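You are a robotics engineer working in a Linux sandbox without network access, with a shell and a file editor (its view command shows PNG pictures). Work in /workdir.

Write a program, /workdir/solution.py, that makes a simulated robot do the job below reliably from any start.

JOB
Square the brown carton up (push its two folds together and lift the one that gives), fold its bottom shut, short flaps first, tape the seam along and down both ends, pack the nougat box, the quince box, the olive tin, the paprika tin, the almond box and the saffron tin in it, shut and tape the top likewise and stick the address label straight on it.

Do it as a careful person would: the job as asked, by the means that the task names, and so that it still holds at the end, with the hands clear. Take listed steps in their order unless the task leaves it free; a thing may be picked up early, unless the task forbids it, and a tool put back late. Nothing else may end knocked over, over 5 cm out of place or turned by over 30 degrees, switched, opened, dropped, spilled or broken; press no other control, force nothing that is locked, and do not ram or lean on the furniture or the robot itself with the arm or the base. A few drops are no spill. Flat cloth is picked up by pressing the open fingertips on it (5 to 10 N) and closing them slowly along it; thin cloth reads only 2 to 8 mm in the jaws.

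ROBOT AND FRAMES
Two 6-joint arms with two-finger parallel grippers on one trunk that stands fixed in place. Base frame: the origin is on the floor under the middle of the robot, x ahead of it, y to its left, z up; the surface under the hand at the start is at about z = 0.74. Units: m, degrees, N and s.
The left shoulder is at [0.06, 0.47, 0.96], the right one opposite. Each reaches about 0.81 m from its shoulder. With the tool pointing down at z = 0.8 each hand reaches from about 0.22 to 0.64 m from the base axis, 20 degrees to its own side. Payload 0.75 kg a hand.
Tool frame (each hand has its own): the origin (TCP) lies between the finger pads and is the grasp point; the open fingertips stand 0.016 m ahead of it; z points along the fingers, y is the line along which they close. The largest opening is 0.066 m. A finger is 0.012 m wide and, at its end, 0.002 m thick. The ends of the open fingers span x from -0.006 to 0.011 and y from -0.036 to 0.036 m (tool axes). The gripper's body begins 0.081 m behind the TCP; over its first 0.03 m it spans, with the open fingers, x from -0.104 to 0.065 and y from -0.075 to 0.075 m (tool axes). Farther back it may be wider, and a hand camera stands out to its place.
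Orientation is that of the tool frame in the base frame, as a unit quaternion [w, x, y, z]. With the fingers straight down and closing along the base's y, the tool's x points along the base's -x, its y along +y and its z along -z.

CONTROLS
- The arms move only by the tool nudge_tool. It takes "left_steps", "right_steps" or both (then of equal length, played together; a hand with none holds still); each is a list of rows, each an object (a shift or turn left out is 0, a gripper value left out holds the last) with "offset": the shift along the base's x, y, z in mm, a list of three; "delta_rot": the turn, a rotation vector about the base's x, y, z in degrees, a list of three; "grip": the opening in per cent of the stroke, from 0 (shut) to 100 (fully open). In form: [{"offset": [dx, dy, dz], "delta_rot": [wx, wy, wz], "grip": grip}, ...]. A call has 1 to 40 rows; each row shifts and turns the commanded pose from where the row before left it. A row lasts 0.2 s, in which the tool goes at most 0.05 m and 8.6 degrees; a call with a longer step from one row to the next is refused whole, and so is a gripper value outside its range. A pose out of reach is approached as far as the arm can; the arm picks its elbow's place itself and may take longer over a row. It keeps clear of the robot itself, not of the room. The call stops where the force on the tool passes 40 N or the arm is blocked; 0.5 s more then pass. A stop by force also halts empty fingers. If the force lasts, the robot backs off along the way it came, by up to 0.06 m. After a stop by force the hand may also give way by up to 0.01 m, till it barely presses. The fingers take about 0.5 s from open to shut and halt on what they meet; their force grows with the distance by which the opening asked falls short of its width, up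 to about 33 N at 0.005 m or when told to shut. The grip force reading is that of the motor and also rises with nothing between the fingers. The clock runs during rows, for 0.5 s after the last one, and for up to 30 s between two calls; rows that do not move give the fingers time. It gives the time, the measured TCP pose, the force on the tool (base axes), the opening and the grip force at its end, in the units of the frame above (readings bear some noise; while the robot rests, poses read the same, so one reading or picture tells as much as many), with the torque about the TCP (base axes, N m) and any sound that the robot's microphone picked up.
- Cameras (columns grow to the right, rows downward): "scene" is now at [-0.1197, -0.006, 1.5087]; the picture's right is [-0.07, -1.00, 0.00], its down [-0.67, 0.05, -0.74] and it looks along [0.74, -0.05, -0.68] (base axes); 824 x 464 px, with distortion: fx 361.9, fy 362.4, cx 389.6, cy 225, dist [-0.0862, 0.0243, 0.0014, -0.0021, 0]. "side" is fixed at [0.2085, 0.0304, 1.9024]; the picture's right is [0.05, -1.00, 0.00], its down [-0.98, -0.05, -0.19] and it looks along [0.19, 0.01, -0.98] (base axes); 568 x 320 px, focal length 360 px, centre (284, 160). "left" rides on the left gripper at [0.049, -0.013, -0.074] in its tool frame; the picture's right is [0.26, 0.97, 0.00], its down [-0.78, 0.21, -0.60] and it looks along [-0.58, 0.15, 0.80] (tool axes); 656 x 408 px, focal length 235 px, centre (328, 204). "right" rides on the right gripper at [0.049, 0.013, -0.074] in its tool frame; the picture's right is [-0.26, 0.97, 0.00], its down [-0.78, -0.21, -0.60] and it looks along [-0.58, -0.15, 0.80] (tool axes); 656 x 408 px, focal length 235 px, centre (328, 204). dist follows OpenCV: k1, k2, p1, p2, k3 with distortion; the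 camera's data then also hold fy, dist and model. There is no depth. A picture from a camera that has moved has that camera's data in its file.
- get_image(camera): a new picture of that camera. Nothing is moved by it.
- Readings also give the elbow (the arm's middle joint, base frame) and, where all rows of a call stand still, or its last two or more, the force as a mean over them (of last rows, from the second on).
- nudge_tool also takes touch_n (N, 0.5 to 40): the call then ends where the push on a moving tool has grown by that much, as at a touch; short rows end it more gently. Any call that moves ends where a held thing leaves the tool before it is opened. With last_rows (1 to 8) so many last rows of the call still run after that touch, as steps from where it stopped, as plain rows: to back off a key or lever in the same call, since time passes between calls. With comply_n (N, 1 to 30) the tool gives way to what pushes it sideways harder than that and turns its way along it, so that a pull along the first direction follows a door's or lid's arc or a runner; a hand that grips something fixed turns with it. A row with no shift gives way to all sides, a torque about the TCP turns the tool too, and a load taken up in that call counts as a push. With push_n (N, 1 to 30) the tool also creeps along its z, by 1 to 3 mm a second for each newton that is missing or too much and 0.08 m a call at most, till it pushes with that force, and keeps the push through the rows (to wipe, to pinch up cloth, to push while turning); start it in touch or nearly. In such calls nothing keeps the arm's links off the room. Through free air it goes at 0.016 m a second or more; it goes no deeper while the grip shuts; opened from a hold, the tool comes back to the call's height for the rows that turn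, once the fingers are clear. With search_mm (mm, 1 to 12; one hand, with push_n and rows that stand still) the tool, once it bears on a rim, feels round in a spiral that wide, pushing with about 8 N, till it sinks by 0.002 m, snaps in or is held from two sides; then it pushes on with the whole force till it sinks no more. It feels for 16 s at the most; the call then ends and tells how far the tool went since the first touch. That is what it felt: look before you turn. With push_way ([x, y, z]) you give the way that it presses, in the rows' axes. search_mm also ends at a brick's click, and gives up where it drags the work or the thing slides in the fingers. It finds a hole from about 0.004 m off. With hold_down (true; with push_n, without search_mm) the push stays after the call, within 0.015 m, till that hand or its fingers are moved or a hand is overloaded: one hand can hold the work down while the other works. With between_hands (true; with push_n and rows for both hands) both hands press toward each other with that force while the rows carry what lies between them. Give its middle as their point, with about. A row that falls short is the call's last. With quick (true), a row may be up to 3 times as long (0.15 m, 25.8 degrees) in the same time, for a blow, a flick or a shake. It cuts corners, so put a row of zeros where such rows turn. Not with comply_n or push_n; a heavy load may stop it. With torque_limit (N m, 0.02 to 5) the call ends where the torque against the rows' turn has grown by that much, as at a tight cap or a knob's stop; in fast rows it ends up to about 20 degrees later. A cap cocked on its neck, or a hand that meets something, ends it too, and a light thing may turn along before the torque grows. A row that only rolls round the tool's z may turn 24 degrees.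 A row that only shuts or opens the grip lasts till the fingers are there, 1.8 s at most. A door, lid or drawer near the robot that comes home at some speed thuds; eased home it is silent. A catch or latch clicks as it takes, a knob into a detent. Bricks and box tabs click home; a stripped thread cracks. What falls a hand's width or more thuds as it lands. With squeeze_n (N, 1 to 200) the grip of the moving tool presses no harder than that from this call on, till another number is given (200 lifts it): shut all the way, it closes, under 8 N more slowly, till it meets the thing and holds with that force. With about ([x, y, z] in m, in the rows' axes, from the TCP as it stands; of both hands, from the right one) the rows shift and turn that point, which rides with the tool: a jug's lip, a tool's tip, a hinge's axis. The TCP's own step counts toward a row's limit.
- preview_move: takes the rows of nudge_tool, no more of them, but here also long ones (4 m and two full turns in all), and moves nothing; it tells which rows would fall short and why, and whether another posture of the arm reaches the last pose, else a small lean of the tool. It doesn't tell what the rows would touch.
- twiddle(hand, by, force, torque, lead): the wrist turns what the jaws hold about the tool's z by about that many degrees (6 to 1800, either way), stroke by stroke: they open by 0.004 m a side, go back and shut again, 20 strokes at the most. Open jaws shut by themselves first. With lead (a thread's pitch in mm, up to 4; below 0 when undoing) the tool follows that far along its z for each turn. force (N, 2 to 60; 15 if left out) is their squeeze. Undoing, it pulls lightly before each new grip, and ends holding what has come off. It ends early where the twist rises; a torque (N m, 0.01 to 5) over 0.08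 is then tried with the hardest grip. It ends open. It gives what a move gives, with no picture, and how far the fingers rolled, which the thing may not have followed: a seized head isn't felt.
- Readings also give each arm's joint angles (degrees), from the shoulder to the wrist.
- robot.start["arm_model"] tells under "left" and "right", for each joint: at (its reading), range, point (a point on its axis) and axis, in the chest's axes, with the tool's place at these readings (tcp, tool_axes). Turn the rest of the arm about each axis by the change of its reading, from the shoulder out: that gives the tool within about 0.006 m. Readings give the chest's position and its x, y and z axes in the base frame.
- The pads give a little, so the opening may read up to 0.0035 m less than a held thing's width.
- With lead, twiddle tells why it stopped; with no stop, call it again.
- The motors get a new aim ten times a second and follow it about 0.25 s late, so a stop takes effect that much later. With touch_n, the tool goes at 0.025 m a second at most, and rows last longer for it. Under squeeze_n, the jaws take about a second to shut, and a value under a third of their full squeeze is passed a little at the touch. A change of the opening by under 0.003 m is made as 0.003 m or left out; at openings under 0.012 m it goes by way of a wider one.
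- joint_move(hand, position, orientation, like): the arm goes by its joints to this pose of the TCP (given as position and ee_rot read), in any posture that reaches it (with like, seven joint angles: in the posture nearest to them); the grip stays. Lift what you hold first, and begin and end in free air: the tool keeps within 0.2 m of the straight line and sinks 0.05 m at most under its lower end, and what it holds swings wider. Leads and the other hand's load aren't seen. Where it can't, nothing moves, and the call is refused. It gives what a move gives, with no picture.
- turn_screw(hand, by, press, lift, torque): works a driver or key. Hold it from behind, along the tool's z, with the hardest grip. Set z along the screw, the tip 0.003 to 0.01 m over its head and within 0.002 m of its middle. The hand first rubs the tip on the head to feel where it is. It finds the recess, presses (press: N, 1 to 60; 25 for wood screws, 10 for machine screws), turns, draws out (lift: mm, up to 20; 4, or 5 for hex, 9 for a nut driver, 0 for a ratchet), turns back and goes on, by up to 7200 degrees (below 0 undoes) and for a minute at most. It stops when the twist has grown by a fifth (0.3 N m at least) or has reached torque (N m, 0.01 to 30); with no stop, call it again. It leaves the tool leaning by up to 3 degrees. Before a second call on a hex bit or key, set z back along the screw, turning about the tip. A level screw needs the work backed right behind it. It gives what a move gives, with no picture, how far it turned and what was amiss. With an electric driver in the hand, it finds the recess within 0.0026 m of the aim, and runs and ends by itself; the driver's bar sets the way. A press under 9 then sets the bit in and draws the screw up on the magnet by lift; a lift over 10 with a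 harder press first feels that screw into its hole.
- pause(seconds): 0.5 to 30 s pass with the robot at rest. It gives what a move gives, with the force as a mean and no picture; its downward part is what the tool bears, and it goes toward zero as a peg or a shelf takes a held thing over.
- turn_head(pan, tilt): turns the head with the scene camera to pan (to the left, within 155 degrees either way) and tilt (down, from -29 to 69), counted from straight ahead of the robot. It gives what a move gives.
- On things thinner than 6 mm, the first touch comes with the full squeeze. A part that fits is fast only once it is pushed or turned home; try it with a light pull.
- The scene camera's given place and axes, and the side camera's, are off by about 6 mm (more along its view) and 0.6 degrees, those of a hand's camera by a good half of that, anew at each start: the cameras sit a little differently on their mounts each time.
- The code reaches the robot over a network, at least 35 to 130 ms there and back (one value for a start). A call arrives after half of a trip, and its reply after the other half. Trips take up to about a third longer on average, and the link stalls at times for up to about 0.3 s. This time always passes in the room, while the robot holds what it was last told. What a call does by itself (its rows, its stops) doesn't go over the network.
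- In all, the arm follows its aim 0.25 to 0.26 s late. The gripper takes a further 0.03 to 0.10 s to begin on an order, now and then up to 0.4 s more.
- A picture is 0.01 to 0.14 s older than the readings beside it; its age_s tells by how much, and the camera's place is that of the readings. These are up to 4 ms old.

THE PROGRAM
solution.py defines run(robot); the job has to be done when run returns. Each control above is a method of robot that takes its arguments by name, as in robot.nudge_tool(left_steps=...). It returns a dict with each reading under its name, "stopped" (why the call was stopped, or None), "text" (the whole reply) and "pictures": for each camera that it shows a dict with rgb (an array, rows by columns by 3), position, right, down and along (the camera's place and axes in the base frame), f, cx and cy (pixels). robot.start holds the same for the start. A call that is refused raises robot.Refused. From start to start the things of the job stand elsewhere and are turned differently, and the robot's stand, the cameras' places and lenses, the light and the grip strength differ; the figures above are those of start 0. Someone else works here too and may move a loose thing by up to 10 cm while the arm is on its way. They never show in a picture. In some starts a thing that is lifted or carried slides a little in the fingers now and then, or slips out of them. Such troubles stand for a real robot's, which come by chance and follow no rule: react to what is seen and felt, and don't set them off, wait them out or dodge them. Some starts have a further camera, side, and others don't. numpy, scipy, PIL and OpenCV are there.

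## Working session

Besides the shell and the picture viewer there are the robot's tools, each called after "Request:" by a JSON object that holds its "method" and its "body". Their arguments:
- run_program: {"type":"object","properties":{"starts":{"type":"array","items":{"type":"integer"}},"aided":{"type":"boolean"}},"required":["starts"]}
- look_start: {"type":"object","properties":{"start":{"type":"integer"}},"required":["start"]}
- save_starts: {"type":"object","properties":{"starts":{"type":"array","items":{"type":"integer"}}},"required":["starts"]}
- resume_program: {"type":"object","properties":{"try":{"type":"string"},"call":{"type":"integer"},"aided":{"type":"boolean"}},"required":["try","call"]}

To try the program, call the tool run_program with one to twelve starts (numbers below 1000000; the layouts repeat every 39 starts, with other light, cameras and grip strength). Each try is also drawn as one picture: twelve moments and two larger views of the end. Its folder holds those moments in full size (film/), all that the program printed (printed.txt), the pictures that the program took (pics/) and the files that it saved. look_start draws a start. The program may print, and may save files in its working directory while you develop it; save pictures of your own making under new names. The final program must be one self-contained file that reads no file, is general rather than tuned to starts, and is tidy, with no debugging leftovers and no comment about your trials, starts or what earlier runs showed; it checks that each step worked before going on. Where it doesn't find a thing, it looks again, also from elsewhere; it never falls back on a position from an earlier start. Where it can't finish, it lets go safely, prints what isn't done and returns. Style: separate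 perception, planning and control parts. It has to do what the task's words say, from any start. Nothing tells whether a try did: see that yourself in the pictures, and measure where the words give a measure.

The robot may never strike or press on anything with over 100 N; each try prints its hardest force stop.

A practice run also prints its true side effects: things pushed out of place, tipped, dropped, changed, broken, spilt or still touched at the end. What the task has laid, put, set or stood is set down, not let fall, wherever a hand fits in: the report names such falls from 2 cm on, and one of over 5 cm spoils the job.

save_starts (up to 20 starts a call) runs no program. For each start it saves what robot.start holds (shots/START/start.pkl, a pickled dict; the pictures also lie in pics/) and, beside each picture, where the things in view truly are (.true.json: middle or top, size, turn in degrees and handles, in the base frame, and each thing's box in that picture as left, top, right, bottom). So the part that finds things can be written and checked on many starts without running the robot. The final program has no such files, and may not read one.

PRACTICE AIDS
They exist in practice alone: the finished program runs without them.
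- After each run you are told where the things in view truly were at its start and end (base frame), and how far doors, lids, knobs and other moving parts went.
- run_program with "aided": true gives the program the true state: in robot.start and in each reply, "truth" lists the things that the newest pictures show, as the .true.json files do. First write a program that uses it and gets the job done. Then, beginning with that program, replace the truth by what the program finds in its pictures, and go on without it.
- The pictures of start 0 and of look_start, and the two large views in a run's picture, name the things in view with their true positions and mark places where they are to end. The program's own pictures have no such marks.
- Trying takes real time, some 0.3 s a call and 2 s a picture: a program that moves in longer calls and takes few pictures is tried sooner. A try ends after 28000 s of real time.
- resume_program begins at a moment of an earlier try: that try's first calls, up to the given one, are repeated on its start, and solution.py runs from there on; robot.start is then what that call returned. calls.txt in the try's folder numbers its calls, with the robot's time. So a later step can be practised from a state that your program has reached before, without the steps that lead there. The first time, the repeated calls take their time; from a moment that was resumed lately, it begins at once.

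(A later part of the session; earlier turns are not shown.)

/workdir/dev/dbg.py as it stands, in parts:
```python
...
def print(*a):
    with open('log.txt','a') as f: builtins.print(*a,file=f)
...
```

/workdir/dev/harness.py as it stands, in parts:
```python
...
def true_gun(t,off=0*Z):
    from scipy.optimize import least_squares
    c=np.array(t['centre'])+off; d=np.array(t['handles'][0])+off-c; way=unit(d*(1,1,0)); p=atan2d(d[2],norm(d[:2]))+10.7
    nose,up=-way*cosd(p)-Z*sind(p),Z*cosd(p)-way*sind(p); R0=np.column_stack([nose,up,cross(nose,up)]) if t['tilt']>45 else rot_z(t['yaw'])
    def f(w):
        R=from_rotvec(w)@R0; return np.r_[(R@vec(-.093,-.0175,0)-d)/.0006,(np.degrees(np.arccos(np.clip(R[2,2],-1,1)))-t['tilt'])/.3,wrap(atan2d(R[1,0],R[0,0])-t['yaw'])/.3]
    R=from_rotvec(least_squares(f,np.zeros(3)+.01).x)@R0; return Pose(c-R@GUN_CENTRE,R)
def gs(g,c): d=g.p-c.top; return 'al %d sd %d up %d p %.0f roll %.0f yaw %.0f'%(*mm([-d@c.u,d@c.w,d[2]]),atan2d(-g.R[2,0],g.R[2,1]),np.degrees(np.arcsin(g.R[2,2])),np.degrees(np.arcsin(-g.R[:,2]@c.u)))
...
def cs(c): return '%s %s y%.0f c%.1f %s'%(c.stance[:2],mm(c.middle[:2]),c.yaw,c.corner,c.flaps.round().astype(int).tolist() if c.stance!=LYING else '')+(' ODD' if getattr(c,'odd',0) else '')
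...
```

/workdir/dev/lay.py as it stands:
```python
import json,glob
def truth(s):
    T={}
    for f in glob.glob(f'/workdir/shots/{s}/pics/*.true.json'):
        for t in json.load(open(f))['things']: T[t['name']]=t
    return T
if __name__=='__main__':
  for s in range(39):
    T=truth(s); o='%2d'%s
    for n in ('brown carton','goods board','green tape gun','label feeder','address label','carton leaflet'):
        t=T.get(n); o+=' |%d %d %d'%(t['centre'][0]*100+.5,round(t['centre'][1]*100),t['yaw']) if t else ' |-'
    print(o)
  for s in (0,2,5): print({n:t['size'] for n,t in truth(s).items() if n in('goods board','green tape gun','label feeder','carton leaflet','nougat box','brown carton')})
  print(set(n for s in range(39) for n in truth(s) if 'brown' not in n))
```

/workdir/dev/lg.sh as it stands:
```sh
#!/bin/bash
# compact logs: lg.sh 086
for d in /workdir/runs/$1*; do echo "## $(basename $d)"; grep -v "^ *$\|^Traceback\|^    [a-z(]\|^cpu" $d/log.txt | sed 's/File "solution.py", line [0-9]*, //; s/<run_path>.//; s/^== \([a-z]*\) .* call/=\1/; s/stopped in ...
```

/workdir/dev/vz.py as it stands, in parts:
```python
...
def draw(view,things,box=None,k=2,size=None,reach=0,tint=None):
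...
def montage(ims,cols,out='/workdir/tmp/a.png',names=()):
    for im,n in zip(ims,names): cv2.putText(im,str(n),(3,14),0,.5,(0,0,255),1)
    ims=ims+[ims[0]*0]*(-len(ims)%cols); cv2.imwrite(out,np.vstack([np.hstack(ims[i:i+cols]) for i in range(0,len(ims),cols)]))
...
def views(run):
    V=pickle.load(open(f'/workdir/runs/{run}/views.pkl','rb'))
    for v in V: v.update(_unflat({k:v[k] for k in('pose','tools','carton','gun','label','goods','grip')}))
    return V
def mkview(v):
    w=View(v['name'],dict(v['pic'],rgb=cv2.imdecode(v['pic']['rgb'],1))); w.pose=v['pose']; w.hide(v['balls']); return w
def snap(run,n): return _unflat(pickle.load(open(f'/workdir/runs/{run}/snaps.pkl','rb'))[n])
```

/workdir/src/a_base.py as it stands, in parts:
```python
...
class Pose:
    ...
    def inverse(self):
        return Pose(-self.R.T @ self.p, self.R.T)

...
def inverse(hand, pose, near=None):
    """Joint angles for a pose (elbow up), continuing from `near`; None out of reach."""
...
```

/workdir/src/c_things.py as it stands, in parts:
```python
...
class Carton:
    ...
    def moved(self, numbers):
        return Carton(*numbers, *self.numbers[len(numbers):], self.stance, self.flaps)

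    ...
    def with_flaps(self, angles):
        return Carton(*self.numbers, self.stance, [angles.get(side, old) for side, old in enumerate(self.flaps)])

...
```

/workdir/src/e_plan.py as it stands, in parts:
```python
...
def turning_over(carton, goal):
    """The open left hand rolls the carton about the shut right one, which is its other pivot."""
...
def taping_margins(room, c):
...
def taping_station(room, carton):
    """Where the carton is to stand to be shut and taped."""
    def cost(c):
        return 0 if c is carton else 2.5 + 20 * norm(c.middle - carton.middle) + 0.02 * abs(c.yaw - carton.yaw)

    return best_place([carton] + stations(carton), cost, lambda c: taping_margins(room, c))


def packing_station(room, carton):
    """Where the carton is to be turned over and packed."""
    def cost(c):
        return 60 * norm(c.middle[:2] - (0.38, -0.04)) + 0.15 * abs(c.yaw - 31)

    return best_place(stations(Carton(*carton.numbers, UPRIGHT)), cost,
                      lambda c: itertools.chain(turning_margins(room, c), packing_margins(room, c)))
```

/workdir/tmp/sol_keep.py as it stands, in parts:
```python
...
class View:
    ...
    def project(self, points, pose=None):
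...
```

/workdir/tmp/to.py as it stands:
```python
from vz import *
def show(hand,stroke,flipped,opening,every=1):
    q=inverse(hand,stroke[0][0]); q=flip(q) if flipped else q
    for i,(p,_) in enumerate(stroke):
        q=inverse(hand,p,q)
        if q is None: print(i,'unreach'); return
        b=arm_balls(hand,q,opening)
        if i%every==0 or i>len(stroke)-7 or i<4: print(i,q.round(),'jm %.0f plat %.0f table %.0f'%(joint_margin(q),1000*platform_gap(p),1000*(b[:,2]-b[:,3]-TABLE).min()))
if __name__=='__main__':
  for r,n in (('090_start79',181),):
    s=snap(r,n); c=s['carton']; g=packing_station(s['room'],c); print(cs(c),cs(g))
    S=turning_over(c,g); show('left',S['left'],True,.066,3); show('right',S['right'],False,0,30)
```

```bash
cd /workdir && dev/lg.sh 096 150 | grep -v "^\s*[a-z].*(.*)$" | head -230
```

```text
## 096_start100
=finding 0 t0 
flat ly [436, 7] y-109 c1.8  true ly [437, 8] y-109 c2.0  zero [-0.8 -0.2  0.1  2.7  0.3  1.6] [-1.8 -0.5  0.6  3.3  1.1 -2.4]
  paprika tin 44 !!VISION [2, -1, 0] -7 tilt 0
  saffron tin 44 !!VISION [2, -1, 0] -14 tilt 0
=squaring 48 t103 
  lying 77 ly [425, 32] y-98 c92.0  d [0, 0] -0.6 -0.2
=standing 77 t172 =folding 86 t194 =taping 144 t323 
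  taped True lid 0.28 near 0.08 far 0.31
=turning 205 t428 
  bring_to 218 on [348, -48] y34 c88.8 [90, 89, 90, 90] d [0, 0] -0.5 0.2
  bring_to 231 on [348, -47] y34 c88.8 [90, 89, 90, 90] d [1, 0] -0.4 0.3
  bring_to 244 on [350, -48] y34 c88.8 [90, 89, 90, 90] d [1, 0] -0.6 0.1
  !247 t528 send  left hand out of reach, approached as far as the arm can  [-0.3, -0.3, 2.4] [1.2, -0.2, 0.3]
  !248 t528 send  left hand out of reach, approached as far as the arm can  [0.0, 1.5, 2.7] [0.7, 0.0, -0.2]
  !249 t529 send  left hand out of reach, approached as far as the arm can  [-0.1, 1.3, 1.5] [0.8, 1.0, 0.0]
  in turn_over
                           {"left": 0.066, "right": 0}, {"left": (True,)})
  in line_up
  in approach
  in go_to
Failure: the left arm is held up on its way
  !252 t533 send  left hand out of reach, approached as far as the arm can  [-0.2, 1.3, 2.0] [3.2, 1.2, 0.9]
  !253 t534 send  left hand out of reach, approached as far as the arm can  [-0.5, 1.0, 1.8] [3.1, 0.1, 1.9]
  !254 t535 send  left hand out of reach, approached as far as the arm can  [0.3, 1.3, 0.8] [2.8, 0.0, 1.1]

## 096_start101
=finding 0 t0 
flat ly [368, -10] y-116 c2.0  true ly [365, -8] y-116 c2.0  zero [ 0.4 -0.1  0.1 -0.7 -1.1 -2.5] [ 0.5  0.2 -0.5 -1.4 -0.4  4.8]
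  quince box 41 !!VISION [-1, 0, 0] 8 tilt 0
  olive tin 41 !!VISION [3, 1, 0] 18 tilt 0
  paprika tin 41 !!VISION [1, 1, 0] 24 tilt 0
  almond box 41 !!VISION [3, 1, 0] 23 tilt 0
  saffron tin 41 !!VISION [-1, 0, 0] 24 tilt 0
=squaring 45 t99 
  lying 74 ly [376, 30] y-98 c91.2  d [-1, 1] -0.0 -0.1
=standing 74 t168 =folding 83 t189 =taping 139 t318 
  taped True lid 0.24 near 0.27 far 0.17
=turning 206 t426 
  bring_to 219 on [344, -38] y33 c88.8 [90, 89, 90, 90] d [-1, 0] -0.4 1.4
  bring_to 232 on [344, -37] y33 c88.8 [90, 89, 90, 90] d [-1, 0] -0.3 1.5
  bring_to 245 on [343, -36] y33 c88.8 [90, 89, 90, 90] d [-1, 0] -0.3 1.8
=packing 263 t566 =folding 374 t757 
  bring_to 415 up [403, -19] y28 c92.5 [84, 4, 83, 8] d [1, 0] -0.2 0.0
  bring_to 428 up [403, -19] y28 c92.5 [84, 4, 83, 8] d [0, 0] -0.5 0.0
  bring_to 441 up [403, -20] y28 c92.6 [84, 4, 83, 8] d [0, 1] -0.4 0.0
=taping 456 t959 
  in run
  in tape
  in ready_gun
  in approach
Failure: the right hand has no room to work

## 096_start90
=finding 0 t0 
flat ly [422, -22] y-123 c2.0  true ly [424, -24] y-123 c2.0  zero [ 0.2 -0.   0.3 -1.7  1.   1.6] [ 1.2 -0.1  0.3 -2.3 -1.   1. ]
  olive tin 42 !!VISION [-1, 1, 0] 17 tilt 0
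  paprika tin 42 !!VISION [-3, 3, 0] 17 tilt 0
  almond box 42 !!VISION [1, 1, 0] 24 tilt 0
  saffron tin 42 !!VISION [-3, 1, 0] 19 tilt 0
=squaring 46 t96 
  lying 74 ly [418, 7] y-99 c90.9  d [-1, 0] 0.3 1.1
=standing 74 t163 =folding 83 t183 =taping 126 t279 
  taped True lid 0.24 near 0.07 far 0.24
=turning 193 t383 
  bring_to 206 on [343, -42] y27 c89.6 [90, 89, 90, 90] d [0, -1] 0.2 0.3
  bring_to 219 on [344, -44] y28 c89.6 [90, 88, 90, 90] d [0, -1] 0.4 0.4
  bring_to 232 on [344, -44] y28 c89.6 [90, 88, 90, 90] d [0, -1] 0.3 0.3
=packing 250 t512 
  in pack
  in take_goods
                           {"left": min(width + 0.018, 0.066)}, but=(name,))
  in line_up
  in approach
Failure: the left hand has no room to work

## 096_start91
=finding 0 t0 
flat ly [453, -86] y-77 c2.1  true ly [448, -81] y-77 c2.0  zero [-0.4 -0.6  0.3  2.4 -2.3 -2.3] [ 0.4  0.2 -0.3 -2.7 -0.2  0.7]
  olive tin 42 !!VISION [7, 1, 0] 12 tilt 0
  paprika tin 42 !!VISION [6, 1, 0] 19 tilt 0
  almond box 42 !!VISION [9, -2, 0] 25 tilt 0
  saffron tin 42 !!VISION [1, -2, 0] -77 tilt 0
=squaring 46 t99 
  lying 75 ly [424, -92] y-106 c2.0  ODD !!VISION ly [427, -53] y-81 c93.6 
=standing 75 t166 =folding 84 t187 =taping 127 t283 
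  !135 t295 send  6 (right hand): the held thing left the tool; the commanded   [-1.7, 0.9, 4.0] [0.2, -1.1, -0.1]
  taped True lid 0.22 near 0.10 far 0.31
=turning 211 t407 
  bring_to 224 on [345, -42] y28 c88.6 [90, 89, 90, 90] d [-1, 0] -0.9 1.1
  bring_to 237 on [345, -44] y29 c88.6 [90, 89, 90, 90] d [-1, -1] -0.7 1.5
  bring_to 250 on [346, -43] y29 c88.6 [90, 89, 90, 90] d [-2, -1] -0.6 1.8
  !256 t509 send  left hand out of reach, approached as far as the arm can  [-0.8, 1.0, 1.6] [0.4, 0.7, 1.5]
  !257 t510 send  left hand out of reach, approached as far as the arm can  [-0.4, 1.4, 1.8] [1.3, 0.1, -0.4]
=packing 265 t535 
  !322 t633 send  5 (left hand): the held thing left the tool; the commanded p  [-0.9, -0.5, 0.2] [0.4, -0.5, -0.7]
  olive tin 326 !!VISION [8, 1, 0] 7 tilt 0
  !371 t705 send  5 (left hand): the held thing left the tool; the commanded p  [2.7, 0.4, -1.6] [0.6, -0.3, 0.2]
  in line_up
  in approach
  in go_to
  in carrying
Slipped: the left hand has lost what it held
During handling of the above exception, another exception occurred:
  in back_off
  in follow
                                        {h: [push for _, push in s] for h, s in stops.items()}, **options))
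  in move
  in joints_along
Failure: the left arm does not reach [ 0.4 -0.   1. ]

## 096_start92
=finding 0 t0 
flat ly [452, -6] y-98 c2.0  true ly [451, -2] y-98 c2.0  zero [-1.  -0.2 -0.3  3.4  0.3 -0.5] [-1.9 -0.5  0.4  3.5  1.4 -2.8]
  olive tin 42 !!VISION [6, 5, 0] -26 tilt 0
  paprika tin 42 !!VISION [1, 1, 0] -11 tilt 0
  almond box 42 !!VISION [8, 6, 0] -38 tilt 0
  saffron tin 42 !!VISION [2, 1, 0] -30 tilt 0
  address label 42 !!VISION [-8, 2, 1] 0 tilt 0
=squaring 46 t99 
  lying 74 ly [422, -14] y-97 c92.0  d [-1, -1] -0.7 1.4
=standing 74 t167 =folding 83 t189 =taping 126 t289 
  taped True lid 0.22 near 0.37 far 0.47
=turning 192 t398 
  bring_to 205 on [348, -41] y29 c87.6 [90, 89, 90, 90] d [1, 0] -0.5 0.4
  bring_to 218 on [349, -41] y29 c87.6 [90, 89, 90, 90] d [1, 0] -0.6 0.4
  bring_to 231 on [349, -41] y28 c87.6 [90, 89, 90, 90] d [1, 0] -0.5 0.3
=packing 249 t532 =folding 364 t737 
  which 379 ? up [372, -26] y27 c92.2 [84, -70, 83, -74]
  fold_short_flaps 380 ? up [372, -26] y27 c92.2 [84, -70, 84, -74]
  raise_long_flaps 391 ? up [377, -40] y28 c92.4 [83, 5, 82, 9]
=taping 405 t854 
  tape 461 ? up [380, -40] y29 c90.5 [90, 89, 90, 89]
  taped False lid 0.21 near 0.40 far 0.01
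  tape 466 ? up [380, -40] y29 c90.6 [90, 85, 90, 85]
  tape 538 ? up [382, -42] y29 c90.4 [90, 90, 90, 89]
  taped False lid 0.21 near 0.39 far 0.01
  tape 543 ? up [381, -43] y29 c90.6 [90, 85, 90, 85]
  !603 t1209 send  right hand out of reach, approached as far as the arm can  [0.8, 0.0, -0.1] [-0.6, 0.6, -2.6]
  tape 611 ? up [382, -43] y30 c90.4 [90, 89, 90, 89]
  taped False lid 0.21 near 0.38 far 0.01
  tape 616 ? up [382, -44] y30 c90.6 [90, 85, 90, 85]
  tape 690 ? up [383, -45] y30 c90.3 [90, 89, 90, 89]
  taped False lid 0.21 near 0.38 far 0.01
  tape 695 ? up [383, -45] y30 c90.4 [90, 85, 90, 85]
  in run
  in tape
Failure: the tape does not take

## 096_start93
=finding 0 t0 
flat ly [402, 106] y-70 c2.1  true ly [406, 104] y-70 c2.0  zero [ 0.7  0.1 -0.  -2.7  1.6 -1.6] [ 0.5 -0.3  0.2 -0.6  0.6 -0.2]
  quince box 42 !!VISION [1, 1, 0] -7 tilt 0
  olive tin 42 !!VISION [6, 2, 0] -25 tilt 0
  paprika tin 42 !!VISION [2, 1, 0] -10 tilt 0
  almond box 42 !!VISION [8, 0, 0] -24 tilt 0
  saffron tin 42 !!VISION [3, 1, 0] -23 tilt 0
=squaring 46 t102 
  lay_ready 53 ly [395, 113] y-92 c2.0  d [0, -1] 0.0 0.9
  lying 83 ly [379, 125] y-98 c91.5  d [0, 0] -0.1 -0.2
=standing 83 t182 
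  which 92 on [391, 72] y-90 c82.1 [-2, 0, 0, 0] d [-1, -2] 0.4 0.7
=folding 92 t204 
  shut_long_flaps 145 on [327, 25] y42 c87.2 [89, 67, 90, -1] !!VISION on [341, 9] y22 c92.7 [90, 90, 90, 90]
  shut_long_flaps 149 on [328, 32] y42 c87.9 [88, 42, 90, 90] !!VISION on [328, 31] y42 c88.5 [89, 42, 88, 1]
  in bring_to
  in shift
  in line_up
  in approach
Failure: the left hand has no room to work

## 096_start94
=finding 0 t0 
flat ly [431, 67] y-103 c2.1  true ly [433, 69] y-104 c2.0  zero [ 1.4  0.3 -0.6 -2.9  0.2  2.2] [ 1.8  0.3 -0.3 -5.1  0.   3. ]
  paprika tin 44 !!VISION [2, 0, 0] 25 tilt 0
  almond box 44 !!VISION [4, 3, 0] -28 tilt 0
  saffron tin 44 !!VISION [1, 1, 0] 32 tilt 0
=squaring 48 t108 
  lying 77 ly [383, 66] y-98 c91.0  d [-1, 0] -0.1 -0.2
=standing 77 t175 
  which 86 on [402, 9] y-95 c81.2 [-1, -1, 0, -1] d [-2, 1] -0.3 1.4
=folding 86 t196 =taping 160 t365 
  !165 t377 send  2 (right hand): the force on the tool passed its limit at 53  [0.6, 2.6, 4.3] [2.3, 2.6, -1.9]
  !167 t379 send  5 (right hand): the force on the tool passed its limit at 44  [-1.4, 3.1, 5.2] [1.1, 0.9, 0.6]
  !170 t382 send  4 (right hand): the force on the tool passed its limit at 52  [-0.2, 1.2, 4.7] [1.3, 2.2, -1.1]
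  in work
  in follow
                                        {h: [push for _, push in s] for h, s in stops.items()}, **options))
  in move
  in joints_along
Failure: the right arm does not reach [0.5 0.  1.1]

## 096_start95
=finding 0 t0 
flat ly [407, -5] y-90 c2.0  true ly [405, -2] y-90 c2.0  zero [ 0.5  0.1 -0.1 -0.8 -1.   1.2] [-1.5 -0.6  0.5  2.8  0.8 -0.4]
  olive tin 42 !!VISION [8, 1, 0] -18 tilt 0
  paprika tin 42 !!VISION [3, 0, 0] -17 tilt 0
  almond box 42 !!VISION [6, 2, 0] -17 tilt 0
  saffron tin 42 !!VISION [4, 0, 0] 41 tilt 0
=squaring 46 t94 
  lying 75 ly [406, 38] y-87 c92.0  d [0, 0] -0.4 -0.0
=standing 75 t161 =folding 84 t182 
  shut_long_flaps 127 on [310, 10] y40 c87.2 [90, 90, 112, 2] !!VISION on [322, -5] y17 c90.4 [90, 90, 90, 90]
  shut_long_flaps 131 on [308, 15] y36 c87.4 [89, 50, 90, 2] d [-1, 1] -0.6 0.7
  in bring_to
  in shift
  in line_up
  in approach
Failure: the left hand has no room to work

## 096_start96
=finding 0 t0 
flat ly [446, -88] y-111 c1.9  true ly [444, -91] y-111 c2.0  zero [ 0.5  0.   0.2 -2.  -0.7  0.3] [-0.5 -0.4  0.3  2.1 -1.2  1.8]
  olive tin 41 !!VISION [4, 1, 0] 14 tilt 0
  paprika tin 41 !!VISION [0, 0, 0] 19 tilt 0
  almond box 41 !!VISION [0, 0, 0] 10 tilt 0
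  saffron tin 41 !!VISION [0, 1, 0] -38 tilt 0
=squaring 45 t94 
  lying 74 ly [430, -35] y-99 c91.1  d [-1, -1] -0.3 1.1
=standing 74 t162 =folding 83 t183 =taping 125 t280 
  taped True lid 0.18 near 0.32 far 0.20
=turning 185 t378 
  bring_to 198 on [343, -41] y28 c87.4 [90, 89, 90, 90] d [0, 0] -0.3 1.0
  bring_to 211 on [345, -43] y28 c87.4 [90, 89, 90, 90] d [0, 0] -0.4 1.0
  bring_to 224 on [343, -41] y29 c87.4 [90, 89, 90, 90] d [0, 0] -0.4 0.9
=packing 242 t513 =folding 365 t717 
  fold_short_flaps 381 up [366, -27] y28 c92.9 [84, -71, 82, -73] !!VISION up [368, -25] y28 c92.9 [85, -70, 67, -75]
  raise_long_flaps 406 up [379, -51] y39 c92.8 [85, 7, 82, 8] !!VISION up [379, -52] y39 c93.2 [86, -21, 80, 10]
  line_up 411 up [375, -104] y48 c92.8 [89, -34, 82, 7] d [-4, 1] -0.2 1.2
  bring_to 422 up [352, -82] y34 c92.8 [86, -21, 82, 7] d [-1, -1] -0.2 1.0
```

```bash
cd /workdir && dev/lg.sh 096 150 | grep -v "^\s*[a-z].*(.*)$" | tail -n +231 | grep -v "tin 4[0-9] \|box 4[0-9] "
```

```text
  line_up 427 up [347, -126] y37 c92.8 [89, -34, 82, 7] d [-1, 0] -0.5 0.6
  bring_to 438 up [335, -106] y38 c92.8 [86, -21, 82, 7] d [0, 0] 0.1 0.4
  bring_to 451 up [343, -116] y33 c92.8 [85, -21, 82, 7] d [0, 0] -0.2 0.7
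  shut_long_flaps 465 up [389, -160] y52 c92.8 [89, -18, 88, 21] !!VISION up [418, -180] y53 c94.4 [90, 91, 90, 90]
  shut_long_flaps 469 up [390, -162] y53 c92.8 [90, -18, 82, 21] !!VISION up [391, -162] y53 c92.8 [90, -4, 90, 22]
  line_up 474 up [390, -163] y53 c92.8 [89, -18, 90, 21] !!VISION up [392, -162] y53 c92.8 [90, -5, 89, 23]
  bring_to 482 up [346, -123] y34 c92.8 [90, -4, 82, 21] d [3, 0] -0.1 -0.3
  line_up 487 up [346, -129] y35 c92.8 [88, -18, 82, 21] !!VISION up [349, -129] y35 c92.3 [90, -3, 88, 24]
  bring_to 495 up [341, -118] y36 c92.8 [90, -3, 82, 21] d [3, 0] -0.1 -0.4
  line_up 500 up [335, -170] y46 c92.8 [88, -32, 82, 21] !!VISION up [337, -171] y48 c92.3 [89, -2, 88, 23]
  line_up 503 up [335, -170] y46 c92.8 [88, -32, 82, 21] !!VISION up [337, -172] y46 c94.2 [89, -1, 87, 24]
  !504 t1083 send  left hand out of reach, approached as far as the arm can  [-2.7, 6.2, 8.9] [3.7, 1.6, -2.1]
  !505 t1084 send  left hand out of reach, approached as far as the arm can  [-2.5, 5.7, 7.9] [4.2, -0.2, -1.5]
  !506 t1084 send  left hand out of reach, approached as far as the arm can  [-3.1, 5.3, 6.5] [-3.9, -0.2, 1.2]
  bring_to 511 up [342, -170] y43 c92.8 [90, -18, 82, 21] !!VISION up [345, -171] y42 c92.6 [89, -2, 88, 24]
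  line_up 514 up [342, -170] y43 c92.8 [88, -18, 82, 21] !!VISION up [346, -172] y43 c92.9 [89, -1, 87, 24]
  in shut_top
  in shut_long_flaps
  in span_long_flaps
  in approach
Failure: the left hand has no room to work

## 096_start97
=finding 0 t0 
flat ly [453, 6] y-94 c1.9  true ly [450, 6] y-95 c2.0  zero [-0.2 -0.1 -0.1  0.8 -0.6  1.1] [ 0.6  0.  -0.  -1.8 -0.9 -0.5]
=squaring 46 t97 
  lying 73 ly [422, 23] y-97 c91.1  d [-1, -1] -0.2 0.7
=standing 73 t163 =folding 82 t185 =taping 139 t311 
   gun 166 al 33 sd -2 up 12 p 55 roll 2 yaw -1 | true al 41 sd 3 up 12 p 57 roll 1 yaw -0 shift [9, 0, -4] turn [-0. -2.  1.] w21.8 
  taped True lid 0.21 near 0.06 far 0.32
=turning 196 t405 
  bring_to 209 on [342, -50] y28 c88.7 [90, 89, 90, 90] d [-2, -2] -0.0 1.8
  bring_to 222 on [342, -50] y28 c88.7 [90, 89, 90, 90] d [-2, -2] 0.0 1.9
  bring_to 235 on [342, -50] y28 c88.7 [90, 89, 90, 90] d [-2, -2] -0.1 1.9
=packing 253 t537 
  quince box 293 !!VISION [13, 7, -10] -2 tilt 90
  !353 t713 send  10 (left hand): the held thing left the tool; the commanded   [2.9, -2.1, 1.1] [-0.5, 0.2, 0.1]
  !381 t760 send  11 (left hand): the held thing left the tool; the commanded   [-2.0, 1.8, -1.1] [-0.2, 0.0, 0.8]
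  in line_up
  in approach
  in go_to
  in carrying
Slipped: the left hand has lost what it held
During handling of the above exception, another exception occurred:
  in run
  in pack_all
  in pack
  in find_dropped
Failure: the saffron tin is lost

## 096_start98
=finding 0 t0 
flat ly [418, 89] y-77 c1.9  true ly [416, 91] y-77 c2.0  zero [-0.9 -0.2 -0.1  2.7  0.2  0. ] [ 0.9  0.2 -0.2 -2.9 -0.3 -1.1]
=squaring 45 t94 
  lying 74 ly [425, 32] y-80 c92.0  d [-2, -1] 0.4 -0.2
=standing 74 t162 =folding 83 t183 =taping 126 t280 
  taped True lid 0.21 near 0.06 far 0.30
=turning 185 t377 
  bring_to 198 on [345, -40] y33 c88.5 [90, 89, 90, 90] d [-2, -2] 0.1 2.0
  bring_to 211 on [344, -39] y33 c88.5 [90, 89, 90, 90] d [-3, -2] -0.1 2.1
  bring_to 224 on [345, -40] y33 c88.5 [90, 89, 90, 90] d [-3, -2] 0.3 2.2
  !227 t473 send  left hand out of reach, approached as far as the arm can  [0.6, -1.2, 1.5] [2.6, -0.7, 0.5]
  !228 t474 send  left hand out of reach, approached as far as the arm can  [0.8, -1.0, 0.7] [1.1, 0.1, -0.2]
  !229 t475 send  left hand out of reach, approached as far as the arm can  [1.2, -0.2, 0.5] [1.9, 0.4, -0.7]
  in turn_over
                           {"left": 0.066, "right": 0}, {"left": (True,)})
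  in line_up
  in approach
  in go_to
Failure: the left arm is held up on its way

## 096_start99
=finding 0 t0 
flat ly [448, -47] y-82 c2.1  true ly [444, -42] y-82 c2.0  zero [-0.4 -0.5  0.4  2.8 -2.6  3.3] [-1.5 -0.4  0.3  1.8  0.4 -1.7]
  address label 42 !!VISION [-9, 0, 1] -3 tilt 0
=squaring 46 t97 
  lying 75 ly [404, -41] y-90 c92.0  d [0, 0] -0.6 -0.3
=standing 75 t164 =folding 84 t185 =taping 127 t280 
  taped True lid 0.24 near 0.08 far 0.38
=turning 192 t379 
  bring_to 205 on [342, -45] y29 c88.4 [90, 89, 90, 90] d [1, 0] -0.9 -0.1
  bring_to 218 on [343, -46] y29 c88.4 [90, 89, 90, 90] d [1, 0] -0.9 -0.0
  bring_to 231 on [343, -47] y29 c88.4 [90, 89, 90, 90] d [1, 0] -0.9 -0.0
  !237 t480 send  left hand out of reach, approached as far as the arm can  [-0.5, 1.8, 1.2] [-0.3, 1.0, 0.6]
  !238 t481 send  left hand out of reach, approached as far as the arm can  [-0.9, 1.8, 1.7] [1.6, 0.5, 0.0]
  !239 t485 send  left hand out of reach, approached as far as the arm can  [-2.5, 6.0, -1.7] [0.3, -8.9, -0.3]
  !240 t485 send  left hand out of reach, approached as far as the arm can  [-1.5, 5.9, -2.4] [1.1, -10.1, 0.2]
  !241 t486 send  left hand out of reach, approached as far as the arm can  [-2.5, 5.6, -2.3] [2.0, -9.1, -0.1]
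  turn_over 246 ? up [357, 27] y-8 c91.5 [-1, 0, 0, -5]
=packing 246 t501 
  line_up 249 on [356, 28] y-8 c88.4 [90, 90, 90, 90] !!VISION up [357, 26] y-9 c92.0 [-1, 0, -1, -3]
  !251 t516 send  14 (left hand): the force on the tool passed its limit at 51  [-0.1, 2.1, 4.9] [-1.3, -1.9, -0.6]
  !254 t523 send  6 (left hand): the force on the tool passed its limit at 45   [-1.6, 1.6, 4.9] [-0.2, -0.7, -1.2]
  splay 258 ? up [362, 12] y-10 c90.6 [-1, -2, 0, -75]
  line_up 269 on [364, 14] y-8 c88.4 [90, 90, 90, 90] !!VISION up [362, 12] y-10 c90.3 [-1, -2, 0, -75]
  !272 t554 send  7 (left hand): the force on the tool passed its limit at 48   [-0.1, 1.4, 4.6] [0.0, -0.4, 0.6]
  !274 t557 send  8 (left hand): the force on the tool passed its limit at 45   [0.0, 1.6, 3.8] [0.5, 0.7, 0.0]
  !276 t559 send  7 (left hand): the force on the tool passed its limit at 42   [1.1, -1.8, 3.2] [1.3, 0.3, 0.3]
  line_up 279 on [381, -13] y-7 c88.4 [90, 90, 90, 90] !!VISION up [379, -16] y-10 c89.6 [-1, -1, 0, -75]
  line_up 281 on [381, -13] y-7 c88.4 [90, 90, 90, 90] !!VISION up [379, -16] y-10 c89.0 [-1, -1, -1, -75]
  !284 t567 send  7 (left hand): the force on the tool passed its limit at 49   [-0.3, 2.6, 2.9] [0.0, 0.6, -0.6]
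  !286 t569 send  8 (left hand): the force on the tool passed its limit at 44   [0.8, -0.6, 2.7] [0.4, 0.3, 0.2]
  line_up 290 on [385, -13] y-9 c88.4 [90, 90, 90, 90] !!VISION up [384, -15] y-11 c89.1 [0, -1, -1, -75]
  !294 t578 send  7 (left hand): the force on the tool passed its limit at 52   [1.0, 0.6, 3.8] [0.4, 0.1, -0.9]
  !296 t581 send  9 (left hand): the force on the tool passed its limit at 48   [-0.5, 1.1, 3.0] [0.2, -0.5, 0.2]
  in run
  in pack_all
  in pack
  in stow
Failure: the nougat box does not go in
```

```bash
cd /workdir && sed -n '/^def splaying/,/^def peeling/p' src/e_plan.py
```

```text
def splaying(carton, hand):
    """A long flap is bent outward, out of the way, and let back; the hold is at stop 10."""
    side = LEFT if hand == "left" else RIGHT
    out = carton.hinge(side).R[:, 1]

    def axes(angle, point):
        return frame(within_reach(hand, point, leaning(-out, 25)), x=carton.w)

    first = min(-carton.flaps[side], 60)
    stroke = folding(carton, side, [(a, 0.052) for a in np.linspace(first, 120, 9)], axes, -1)
    back = folding(carton, side, [(a, 0.052) for a in (105, 85, 65)], axes, -1, False)
    clear = (Z * sind(first) - out * cosd(first)) * 0.014
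    return led_in(stroke, clear + Z * 0.04, clear) + back + [stop(back[-1][0] + Z * 0.06)]


def closing(carton, hand, last=90):
    """Ways to fold a long flap in; if it is not to be shut, the hand lets it back after stop -4."""
    side, strokes = LEFT if hand == "left" else RIGHT, []
    out, first = carton.hinge(side).R[:, 1], carton.flaps[side] - 2
    for skew in (0, 12, 25):
        R = frame(leaning(-out * cosd(skew) + carton.u * sind(skew), 45), x=-Z)
        stroke = folding(carton, side, [(a, 0.052) for a in np.linspace(first, last, 12)], lambda angle, point: R)
        if last < 90:
            stroke += folding(carton, side, [(last - a, 0.052) for a in (40, 80)], lambda angle, point: R, pressing=False)
            stroke.append(stop(stroke[-1][0] + out * 0.02 - R[:, 2] * 0.04))
        clear = out * 0.02 + Z * 0.015 * (first > 20)
        back = clear - R[:, 2] * 0.035
        strokes.append(led_in(stroke, back + Z * 0.03, back, clear))
    return strokes


def on_lid(carton, back, aside, skew, tilt):
    """The left tool's pose with its fingertips on the shut flaps, so far toward the near end and to the left."""
    R = frame(leaning(carton.u * sind(skew) - carton.w * cosd(skew), tilt), x=-Z)
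    return at_edge(carton.top - carton.u * back + carton.w * aside, R, FRONT_EDGE)


def flap_arc(carton, angle):
    """From a place on the shut left flap to where that is with the flap at this angle."""
    return 0.0526 * (carton.w * (1 - sind(angle)) + Z * cosd(angle))


def sprung_back(carton):
    """A long flap that was folded shut stands no farther open than this."""
    return 35 if carton.stance == ON_FLAPS else 15


def spanning(carton):
    """The left hand folds its flap shut again and holds both down, a finger on each."""
    pose, first = on_lid(carton, 0.072, 0, 35, 42), sprung_back(carton)
    force = 18 if carton.stance == ON_FLAPS else 22
    return ([stop(pose + flap_arc(carton, first) + Z * 0.02), stop(pose + flap_arc(carton, first + 3))]
            + [stop(pose + flap_arc(carton, a), -(Z * sind(a) + carton.w * cosd(a)) * (a - first - 10) / 7.5)
               for a in np.linspace(first + 15, 90, 5)]
            + [stop(pose, -Z * (force - 3)), stop(pose, carton.u * 3 - Z * force)])


def pinning(carton):
    """The left hand holds the carton down beside the tape's way."""
    pose = on_lid(carton, 0.04, 0.053, 25, 45)
    return [stop(pose + Z * 0.012), stop(pose + Z * 0.004), stop(pose, -Z * 3), stop(pose, -Z * 15)]


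def turning_over(carton, goal):
    """The open left hand rolls the carton about the shut right one, which is its other pivot."""
    start, end = carton.middle + Z * 0.002, goal.middle - Z * 0.006
    keys = ([(0, start[2], 4)] * 2 + [(0, 0.89, 4)]
            + [(a, np.interp(a, (0, 25, 90, 180), (0.905, 0.918, 0.91, 0.85)), np.interp(a, (110, 180), (4, 10)))
               for a in range(0, 181, 10)] + [(180, 0.81, 13)] + [(180, end[2], 13)] * 2)
    strokes = {h: [] for h in HANDS}
    for i, (angle, height, tilt) in enumerate(keys):
        c = part_way(carton, goal, angle / 180)
        middle, force = vec(*c.middle[:2], height), c.w * (8 if 0 < i < len(keys) - 1 else 0)
        left = frame(-c.w, y=rot(c.w, 186 + angle) @ c.u) @ rot_y(tilt)
        strokes["left"].append(stop(at_edge(middle + c.w * 0.073, left, BACK_EDGE), -force))
        strokes["right"].append(stop(at_edge(middle - c.w * 0.073 - Z * 0.009, frame(c.w, x=-Z) @ rot_y(35), BACK_EDGE), force))
    for hand, side in zip(HANDS, (1, -1)):
        last, out = strokes[hand][-1][0], goal.w * side
        strokes[hand] = (led_in(strokes[hand], carton.w * side * 0.035 + Z * 0.01, carton.w * side * 0.012)
                         + [stop(last + out * 0.015), stop(last + out * 0.025 + Z * 0.05), stop(last + out * 0.04 + Z * 0.15)])
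    return strokes


# ======================================================================================
# Planning: the strokes with the tape gun, the goods and the label
# ======================================================================================

GUN_GRIP = Pose(vec(-0.179, 0.0325, -0.004), rot_y(-42) @ DOWN)
GUN_WEIGHT, GUN_MIDDLE = 2.8, vec(-0.12, 0.049, 0)
GUN_SAG = 0.007  # how much lower it hangs than the joints tell


def gun_stop(gun, grip, force=0 * Z):
    """The stop that has the gun at this pose, carried, and exerting this force with its roller."""
    tool = gun @ grip
    return tool, wrench(Z * GUN_WEIGHT, gun @ GUN_MIDDLE - tool.p) + wrench(force, gun.p - tool.p)


def fetching_gun(gun, grip):
    """The gun is gripped at stop 2; backward, this puts it down."""
    tool = gun @ grip
    return [stop(tool - tool.R[:, 2] * 0.06 + Z * 0.03), stop(tool - tool.R[:, 2] * 0.035), stop(tool)] + [
        gun_stop(gun + Z * height, grip) for height in (0.003, 0.02, 0.1)]


NEAR_DEPTHS = (20, 31, 42, 53, 62)

# The roller's middle along the seam and above the lid; the way it is led into an end and its push
# on the lid; the gun's pitch, and its slew, which keeps the side plate off the far edge.
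TAPING = {
    "over the far end": [(-0.135, 0.03, 0, 0, 62, 5)],
    "behind the far end": [(-0.139, 0, 0, 0, 68, 8), (-0.136, -0.04, 0, 0, 75, 10)],
    "onto the far end": [(-0.125, -0.04, 1, 0, 75, 10)],
    "up the far end": [(-0.125, -0.024, 1, 0, 73, 9), (-0.123, -0.004, 1, 0, 70, 5), (-0.12, 0.011, 1, 0, 68, 2),
                       (-0.112, 0.017, 0.8, 0, 67, 1), (-0.103, 0.016, 0.5, 0, 66, 0), (-0.092, 0.01, 0, 4.5, 66, 0)],
    "to the left hand": [(-0.04, 0.01, 0, 4.5, 66, 0)],
    "past the middle": [(0.035, 0.01, 0, 4.5, 56, 0)],
    "to the near edge": [(0.09, 0.01, 0, 4, 44, 0)],
    "round the near edge": [(0.11, 0.01, 0, 3.5, 40, 0), (0.121, 0.007, 0, 2, 38, 0), (0.127, -0.002, 0, 1, 37, 0),
                            (0.128, -0.019, 0, 0, 35, 0)],
    **{("near end", depth): [(0.121, -depth / 1000, -1, 0, 35, 0)] for depth in NEAR_DEPTHS},
    "off": [(0.135, -0.05, 0, 0, 38, 0), (0.142, -0.02, 0, 0, 42, -3), (0.14, 0.02, 0, 0, 45, -8), (0.135, 0.06, 0, 0, 48, -10)],
}


def taping(carton, grip, *legs, lead=0):
    """The gun is drawn toward the robot, handle first; at the ends it is led into the wall by lead."""
    way, stroke = -carton.u, []
    for along, above, into, down, pitch, slew in (row for leg in legs for row in TAPING[leg]):
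        nose, up = -way * cosd(pitch) - Z * sind(pitch), Z * cosd(pitch) - way * sind(pitch)
        gun = Pose(carton.top + way * (along + into * lead) + Z * above, rot_z(-slew) @ np.column_stack([nose, up, cross(nose, up)]))
        stroke.append(gun_stop(gun, grip, (0.25 * way - Z) * down))
    return stroke


STOWAGE = {  # along and across the carton, above the table; where along its length it is gripped
    "nougat box": (0.055, -0.004, 0.008, 0), "quince box": (0, -0.028, 0.004, 0.012),
    "olive tin": (-0.056, 0.022, 0.008, -0.012), "paprika tin": (0, 0.037, 0.004, -0.01),
    "almond box": (0, -0.028, 0.038, 0.008), "saffron tin": (0, 0.035, 0.044, -0.004),
}


def goods_grip(name, half):
    return at_tips(vec(STOWAGE[name][3], 0, half[2] - 0.014), frame(leaning(-X, 12), x=X))


def goods_load(name, half):
    """Balls round one of the goods in the hand."""
    return np.array([[*(goods_grip(name, half).inverse() @ (X * side * (half[0] - half[1]))), norm(half[1:])] for side in (-1, 1)])


def picking(name, box):
    """Ways to take one of the goods; the hand looks from the first stop."""
    tools = [box.pose @ Pose(0 * Z, rot_z(turn)) @ goods_grip(name, box.half) for turn in (0, 180)]
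    return [[stop(tool + Z * z) for z in (0.085, 0.028, 0, 0.03, 0.09)] for tool in tools]


def stowed(name, half, carton):
    along, across, floor, _ = STOWAGE[name]
    middle = carton.middle * (1, 1, 0) + carton.u * along + carton.w * across + Z * (TABLE + floor + half[2])
    return Box(Pose(middle, rot_z(carton.yaw + 90)), half)


def stowing(name, half, carton):
    """Goods at the ends go in leaning, so that the hand clears the short flaps; they are let go at stop 3."""
    along, grip, place = STOWAGE[name][0], goods_grip(name, half), stowed(name, half, carton).pose
    tilt = 17 * np.sign(along)
    rise = 0.004 + half[2] * (cosd(tilt) - 1) + half[1] * abs(sind(tilt))
    down = (place.turned(rot(carton.w, -tilt), place.p) + Z * rise) @ grip
    over = (place - carton.u * along * 0.9 + Z * (rise + 0.035)) @ grip
    top = over + Z * (0.96 - over.p[2])
    return [stop(p) for p in (top, over, down + Z * 0.012, down, down + Z * 0.02, over + Z * 0.02, top)]


def peeling(label):
```

```bash
cd /workdir && export PYTHONPATH=dev:tmp:$PYTHONPATH OMP_NUM_THREADS=1 && cat > tmp/u2.py <<'E'
from vz import *
from to import show
for r,n in (('096_start100',205),('096_start98',185),('096_start90',193),('096_start99',192)):
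    s=snap(r,n); c=s['carton']; g=packing_station(s['room'],c); print(r,cs(c),'->',cs(g))
s=snap('096_start101',374); c=s['carton'].moved((.403,-.019,28)).with_flaps({0:84,2:84,1:7,3:7}); print(cs(taping_station(s['room'],c)),[round(m) for m in taping_margins(s['room'],c)])
s=snap('096_start100',205); c=s['carton'].moved((.35,-.048,34)); g=packing_station(s['room'],c)
show('left',turning_over(c,g)['left'],True,.066,30)
E
python3 tmp/u2.py; sed -n '205,219p;243,250p' runs/096_start100/calls.txt | cut -c1-200; cat tmp/t3.py
```

```text
096_start100 on [355, -63] y34 c88.9 [90, 89, 90, 89] -> up [400, -15] y33 c88.9 [0, 0, 0, 0]
096_start98 on [353, -60] y33 c90.2 [90, 89, 90, 90] -> up [385, -15] y33 c90.2 [0, 0, 0, 0]
096_start90 on [357, -61] y33 c90.0 [90, 89, 90, 89] -> up [370, -30] y28 c90.0 [0, 0, 0, 0]
096_start99 on [354, -58] y34 c88.4 [90, 89, 90, 89] -> up [370, -30] y28 c88.4 [0, 0, 0, 0]
up [385, -30] y28 c90.9 [84, 7, 84, 7] [95, 11, -13, 9, 27, 22]
0 [  67.   38.  134.   11.  -86. -175.] jm 7 plat -8 table 19
1 [  66.   41.  129.   10.  -84. -176.] jm 6 plat -10 table 9
2 [  65.   41.  126.   10.  -82. -176.] jm 6 plat -5 table 9
3 [  65.   41.  126.   10.  -82. -176.] jm 6 plat -5 table 9
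24 [ 52.  41. 126.  -7. -65.   8.] jm 29 plat 46 table 22
25 [ 52.  47. 124.  -6. -68.   7.] jm 23 plat 43 table -4
26 [ 52.  47. 124.  -6. -68.   7.] jm 23 plat 43 table -4
27 [ 52.  46. 127.  -7. -70.   7.] jm 24 plat 35 table -4
28 [ 52.  35. 133.  -7. -65.   8.] jm 35 plat 43 table 46
29 [ 52.  13. 139.  -9. -49.  11.] jm 39 plat 112 table 146
205 428.5 s nudge_tool
206 432.1 s nudge_tool
207 433.3 s joint_move
208 435.3 s nudge_tool
209 440.7 s nudge_tool
210 440.9 s get_image
211 442.1 s nudge_tool
212 446.4 s nudge_tool
213 447.6 s nudge_tool
214 449.5 s nudge_tool
215 450.8 s joint_move
216 453.4 s nudge_tool
217 458.7 s nudge_tool
218 458.8 s get_image
219 462.6 s nudge_tool
243 517.3 s nudge_tool
244 517.4 s get_image
245 522.9 s nudge_tool
246 524.2 s joint_move
247 528.0 s nudge_tool
248 528.9 s nudge_tool
249 529.7 s nudge_tool
250 531.3 s nudge_tool
from vz import *
import sys
ims=[];N=[]
for v in views(sys.argv[1]):
    if v['name']!='scene' or not eval(sys.argv[2],{'n':v['n']}): continue
    t=true_carton(v['T'],v['carton'],v['off']); c=v['carton']; l=v['tools']['left'].p-c.top; g=v['T'].get('green tape gun'); g=g and true_gun(g,v['off'])
    print(v['n'],v['by'][0][:14],t and cs(t),'| left',mm([-l@c.u,l@c.w,l[2]]),g and g.p[2]>.8 and gs(g,c)+' est '+gs(v['tools']['right']@v['grip'].inverse(),c))
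    w=mkview(v); w.clear[:]=1; p=w.project(c.top); ims.append(draw(w,[],np.r_[p-(110,120),p+(110,90)],size=(330,315))); N.append(v['n'])
montage(ims,min(4,len(ims)),names=N)
```

```bash
cd /workdir && export PYTHONPATH=dev:tmp:$PYTHONPATH OMP_NUM_THREADS=1 && cat > tmp/u3.py <<'E'
from vz import *
import sys
ims=[];N=[]
for v in views(sys.argv[1]):
    if not eval(sys.argv[2],{'n':v['n'],'by':v['by'],'name':v['name']}): continue
    w=mkview(v); w.clear[:]=1; c=v['carton']; p=w.project(c.top); r=110 if v['name']=='scene' else 200
    g=v['T'].get('green tape gun'); g=g and true_gun(g,v['off'])
    print(v['n'],v['name'],v['by'][0],g and g.p[2]>.79 and gs(g,c)+' | est '+gs(v['tools']['right']@v['grip'].inverse(),c))
    ims.append(draw(w,[],np.r_[p-(r,r),p+(r,r*.9)] if v['name']=='scene' else (100,0,556,408),size=(330,315))); N.append(v['n'])
montage(ims,min(4,len(ims)),names=N)
E
python3 tmp/u3.py 096_start92 "405<n<466"
```

```text
409 scene see_gun False
421 scene see_gun_in_hand al -134 sd 0 up 33 p 62 roll 1 yaw 5 | est al -137 sd 0 up 31 p 62 roll -0 yaw 5
423 scene see_gun_in_hand al -134 sd -1 up 30 p 62 roll 1 yaw 3 | est al -134 sd 3 up 34 p 62 roll -0 yaw 5
425 scene see_gun_in_hand al -135 sd -1 up 28 p 62 roll 1 yaw 3 | est al -134 sd 3 up 32 p 62 roll -0 yaw 5
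427 scene see_gun_in_hand al -138 sd -3 up -44 p 74 roll 1 yaw 8 | est al -135 sd 0 up -39 p 75 roll 0 yaw 10
431 scene see_gun_in_hand al -41 sd -1 up 12 p 65 roll 0 yaw -0 | est al -39 sd 2 up 13 p 66 roll -0 yaw 1
434 scene see_carton al -39 sd -1 up 12 p 66 roll 0 yaw -0 | est al -39 sd 1 up 12 p 65 roll -0 yaw 1
437 scene see_gun_in_hand al 38 sd -1 up 12 p 57 roll 0 yaw -1 | est al 37 sd 3 up 13 p 56 roll -1 yaw 0
439 scene see_gun_in_hand al 96 sd -2 up 12 p 46 roll 1 yaw -1 | est al 92 sd 2 up 12 p 45 roll -0 yaw -0
441 scene see_gun_in_hand al 130 sd -3 up -20 p 36 roll 2 yaw -1 | est al 129 sd 1 up -19 p 35 roll 0 yaw -0
459 right look_closely False
461 scene see_carton False
462 scene is_taped False
464 left look_closely None
```

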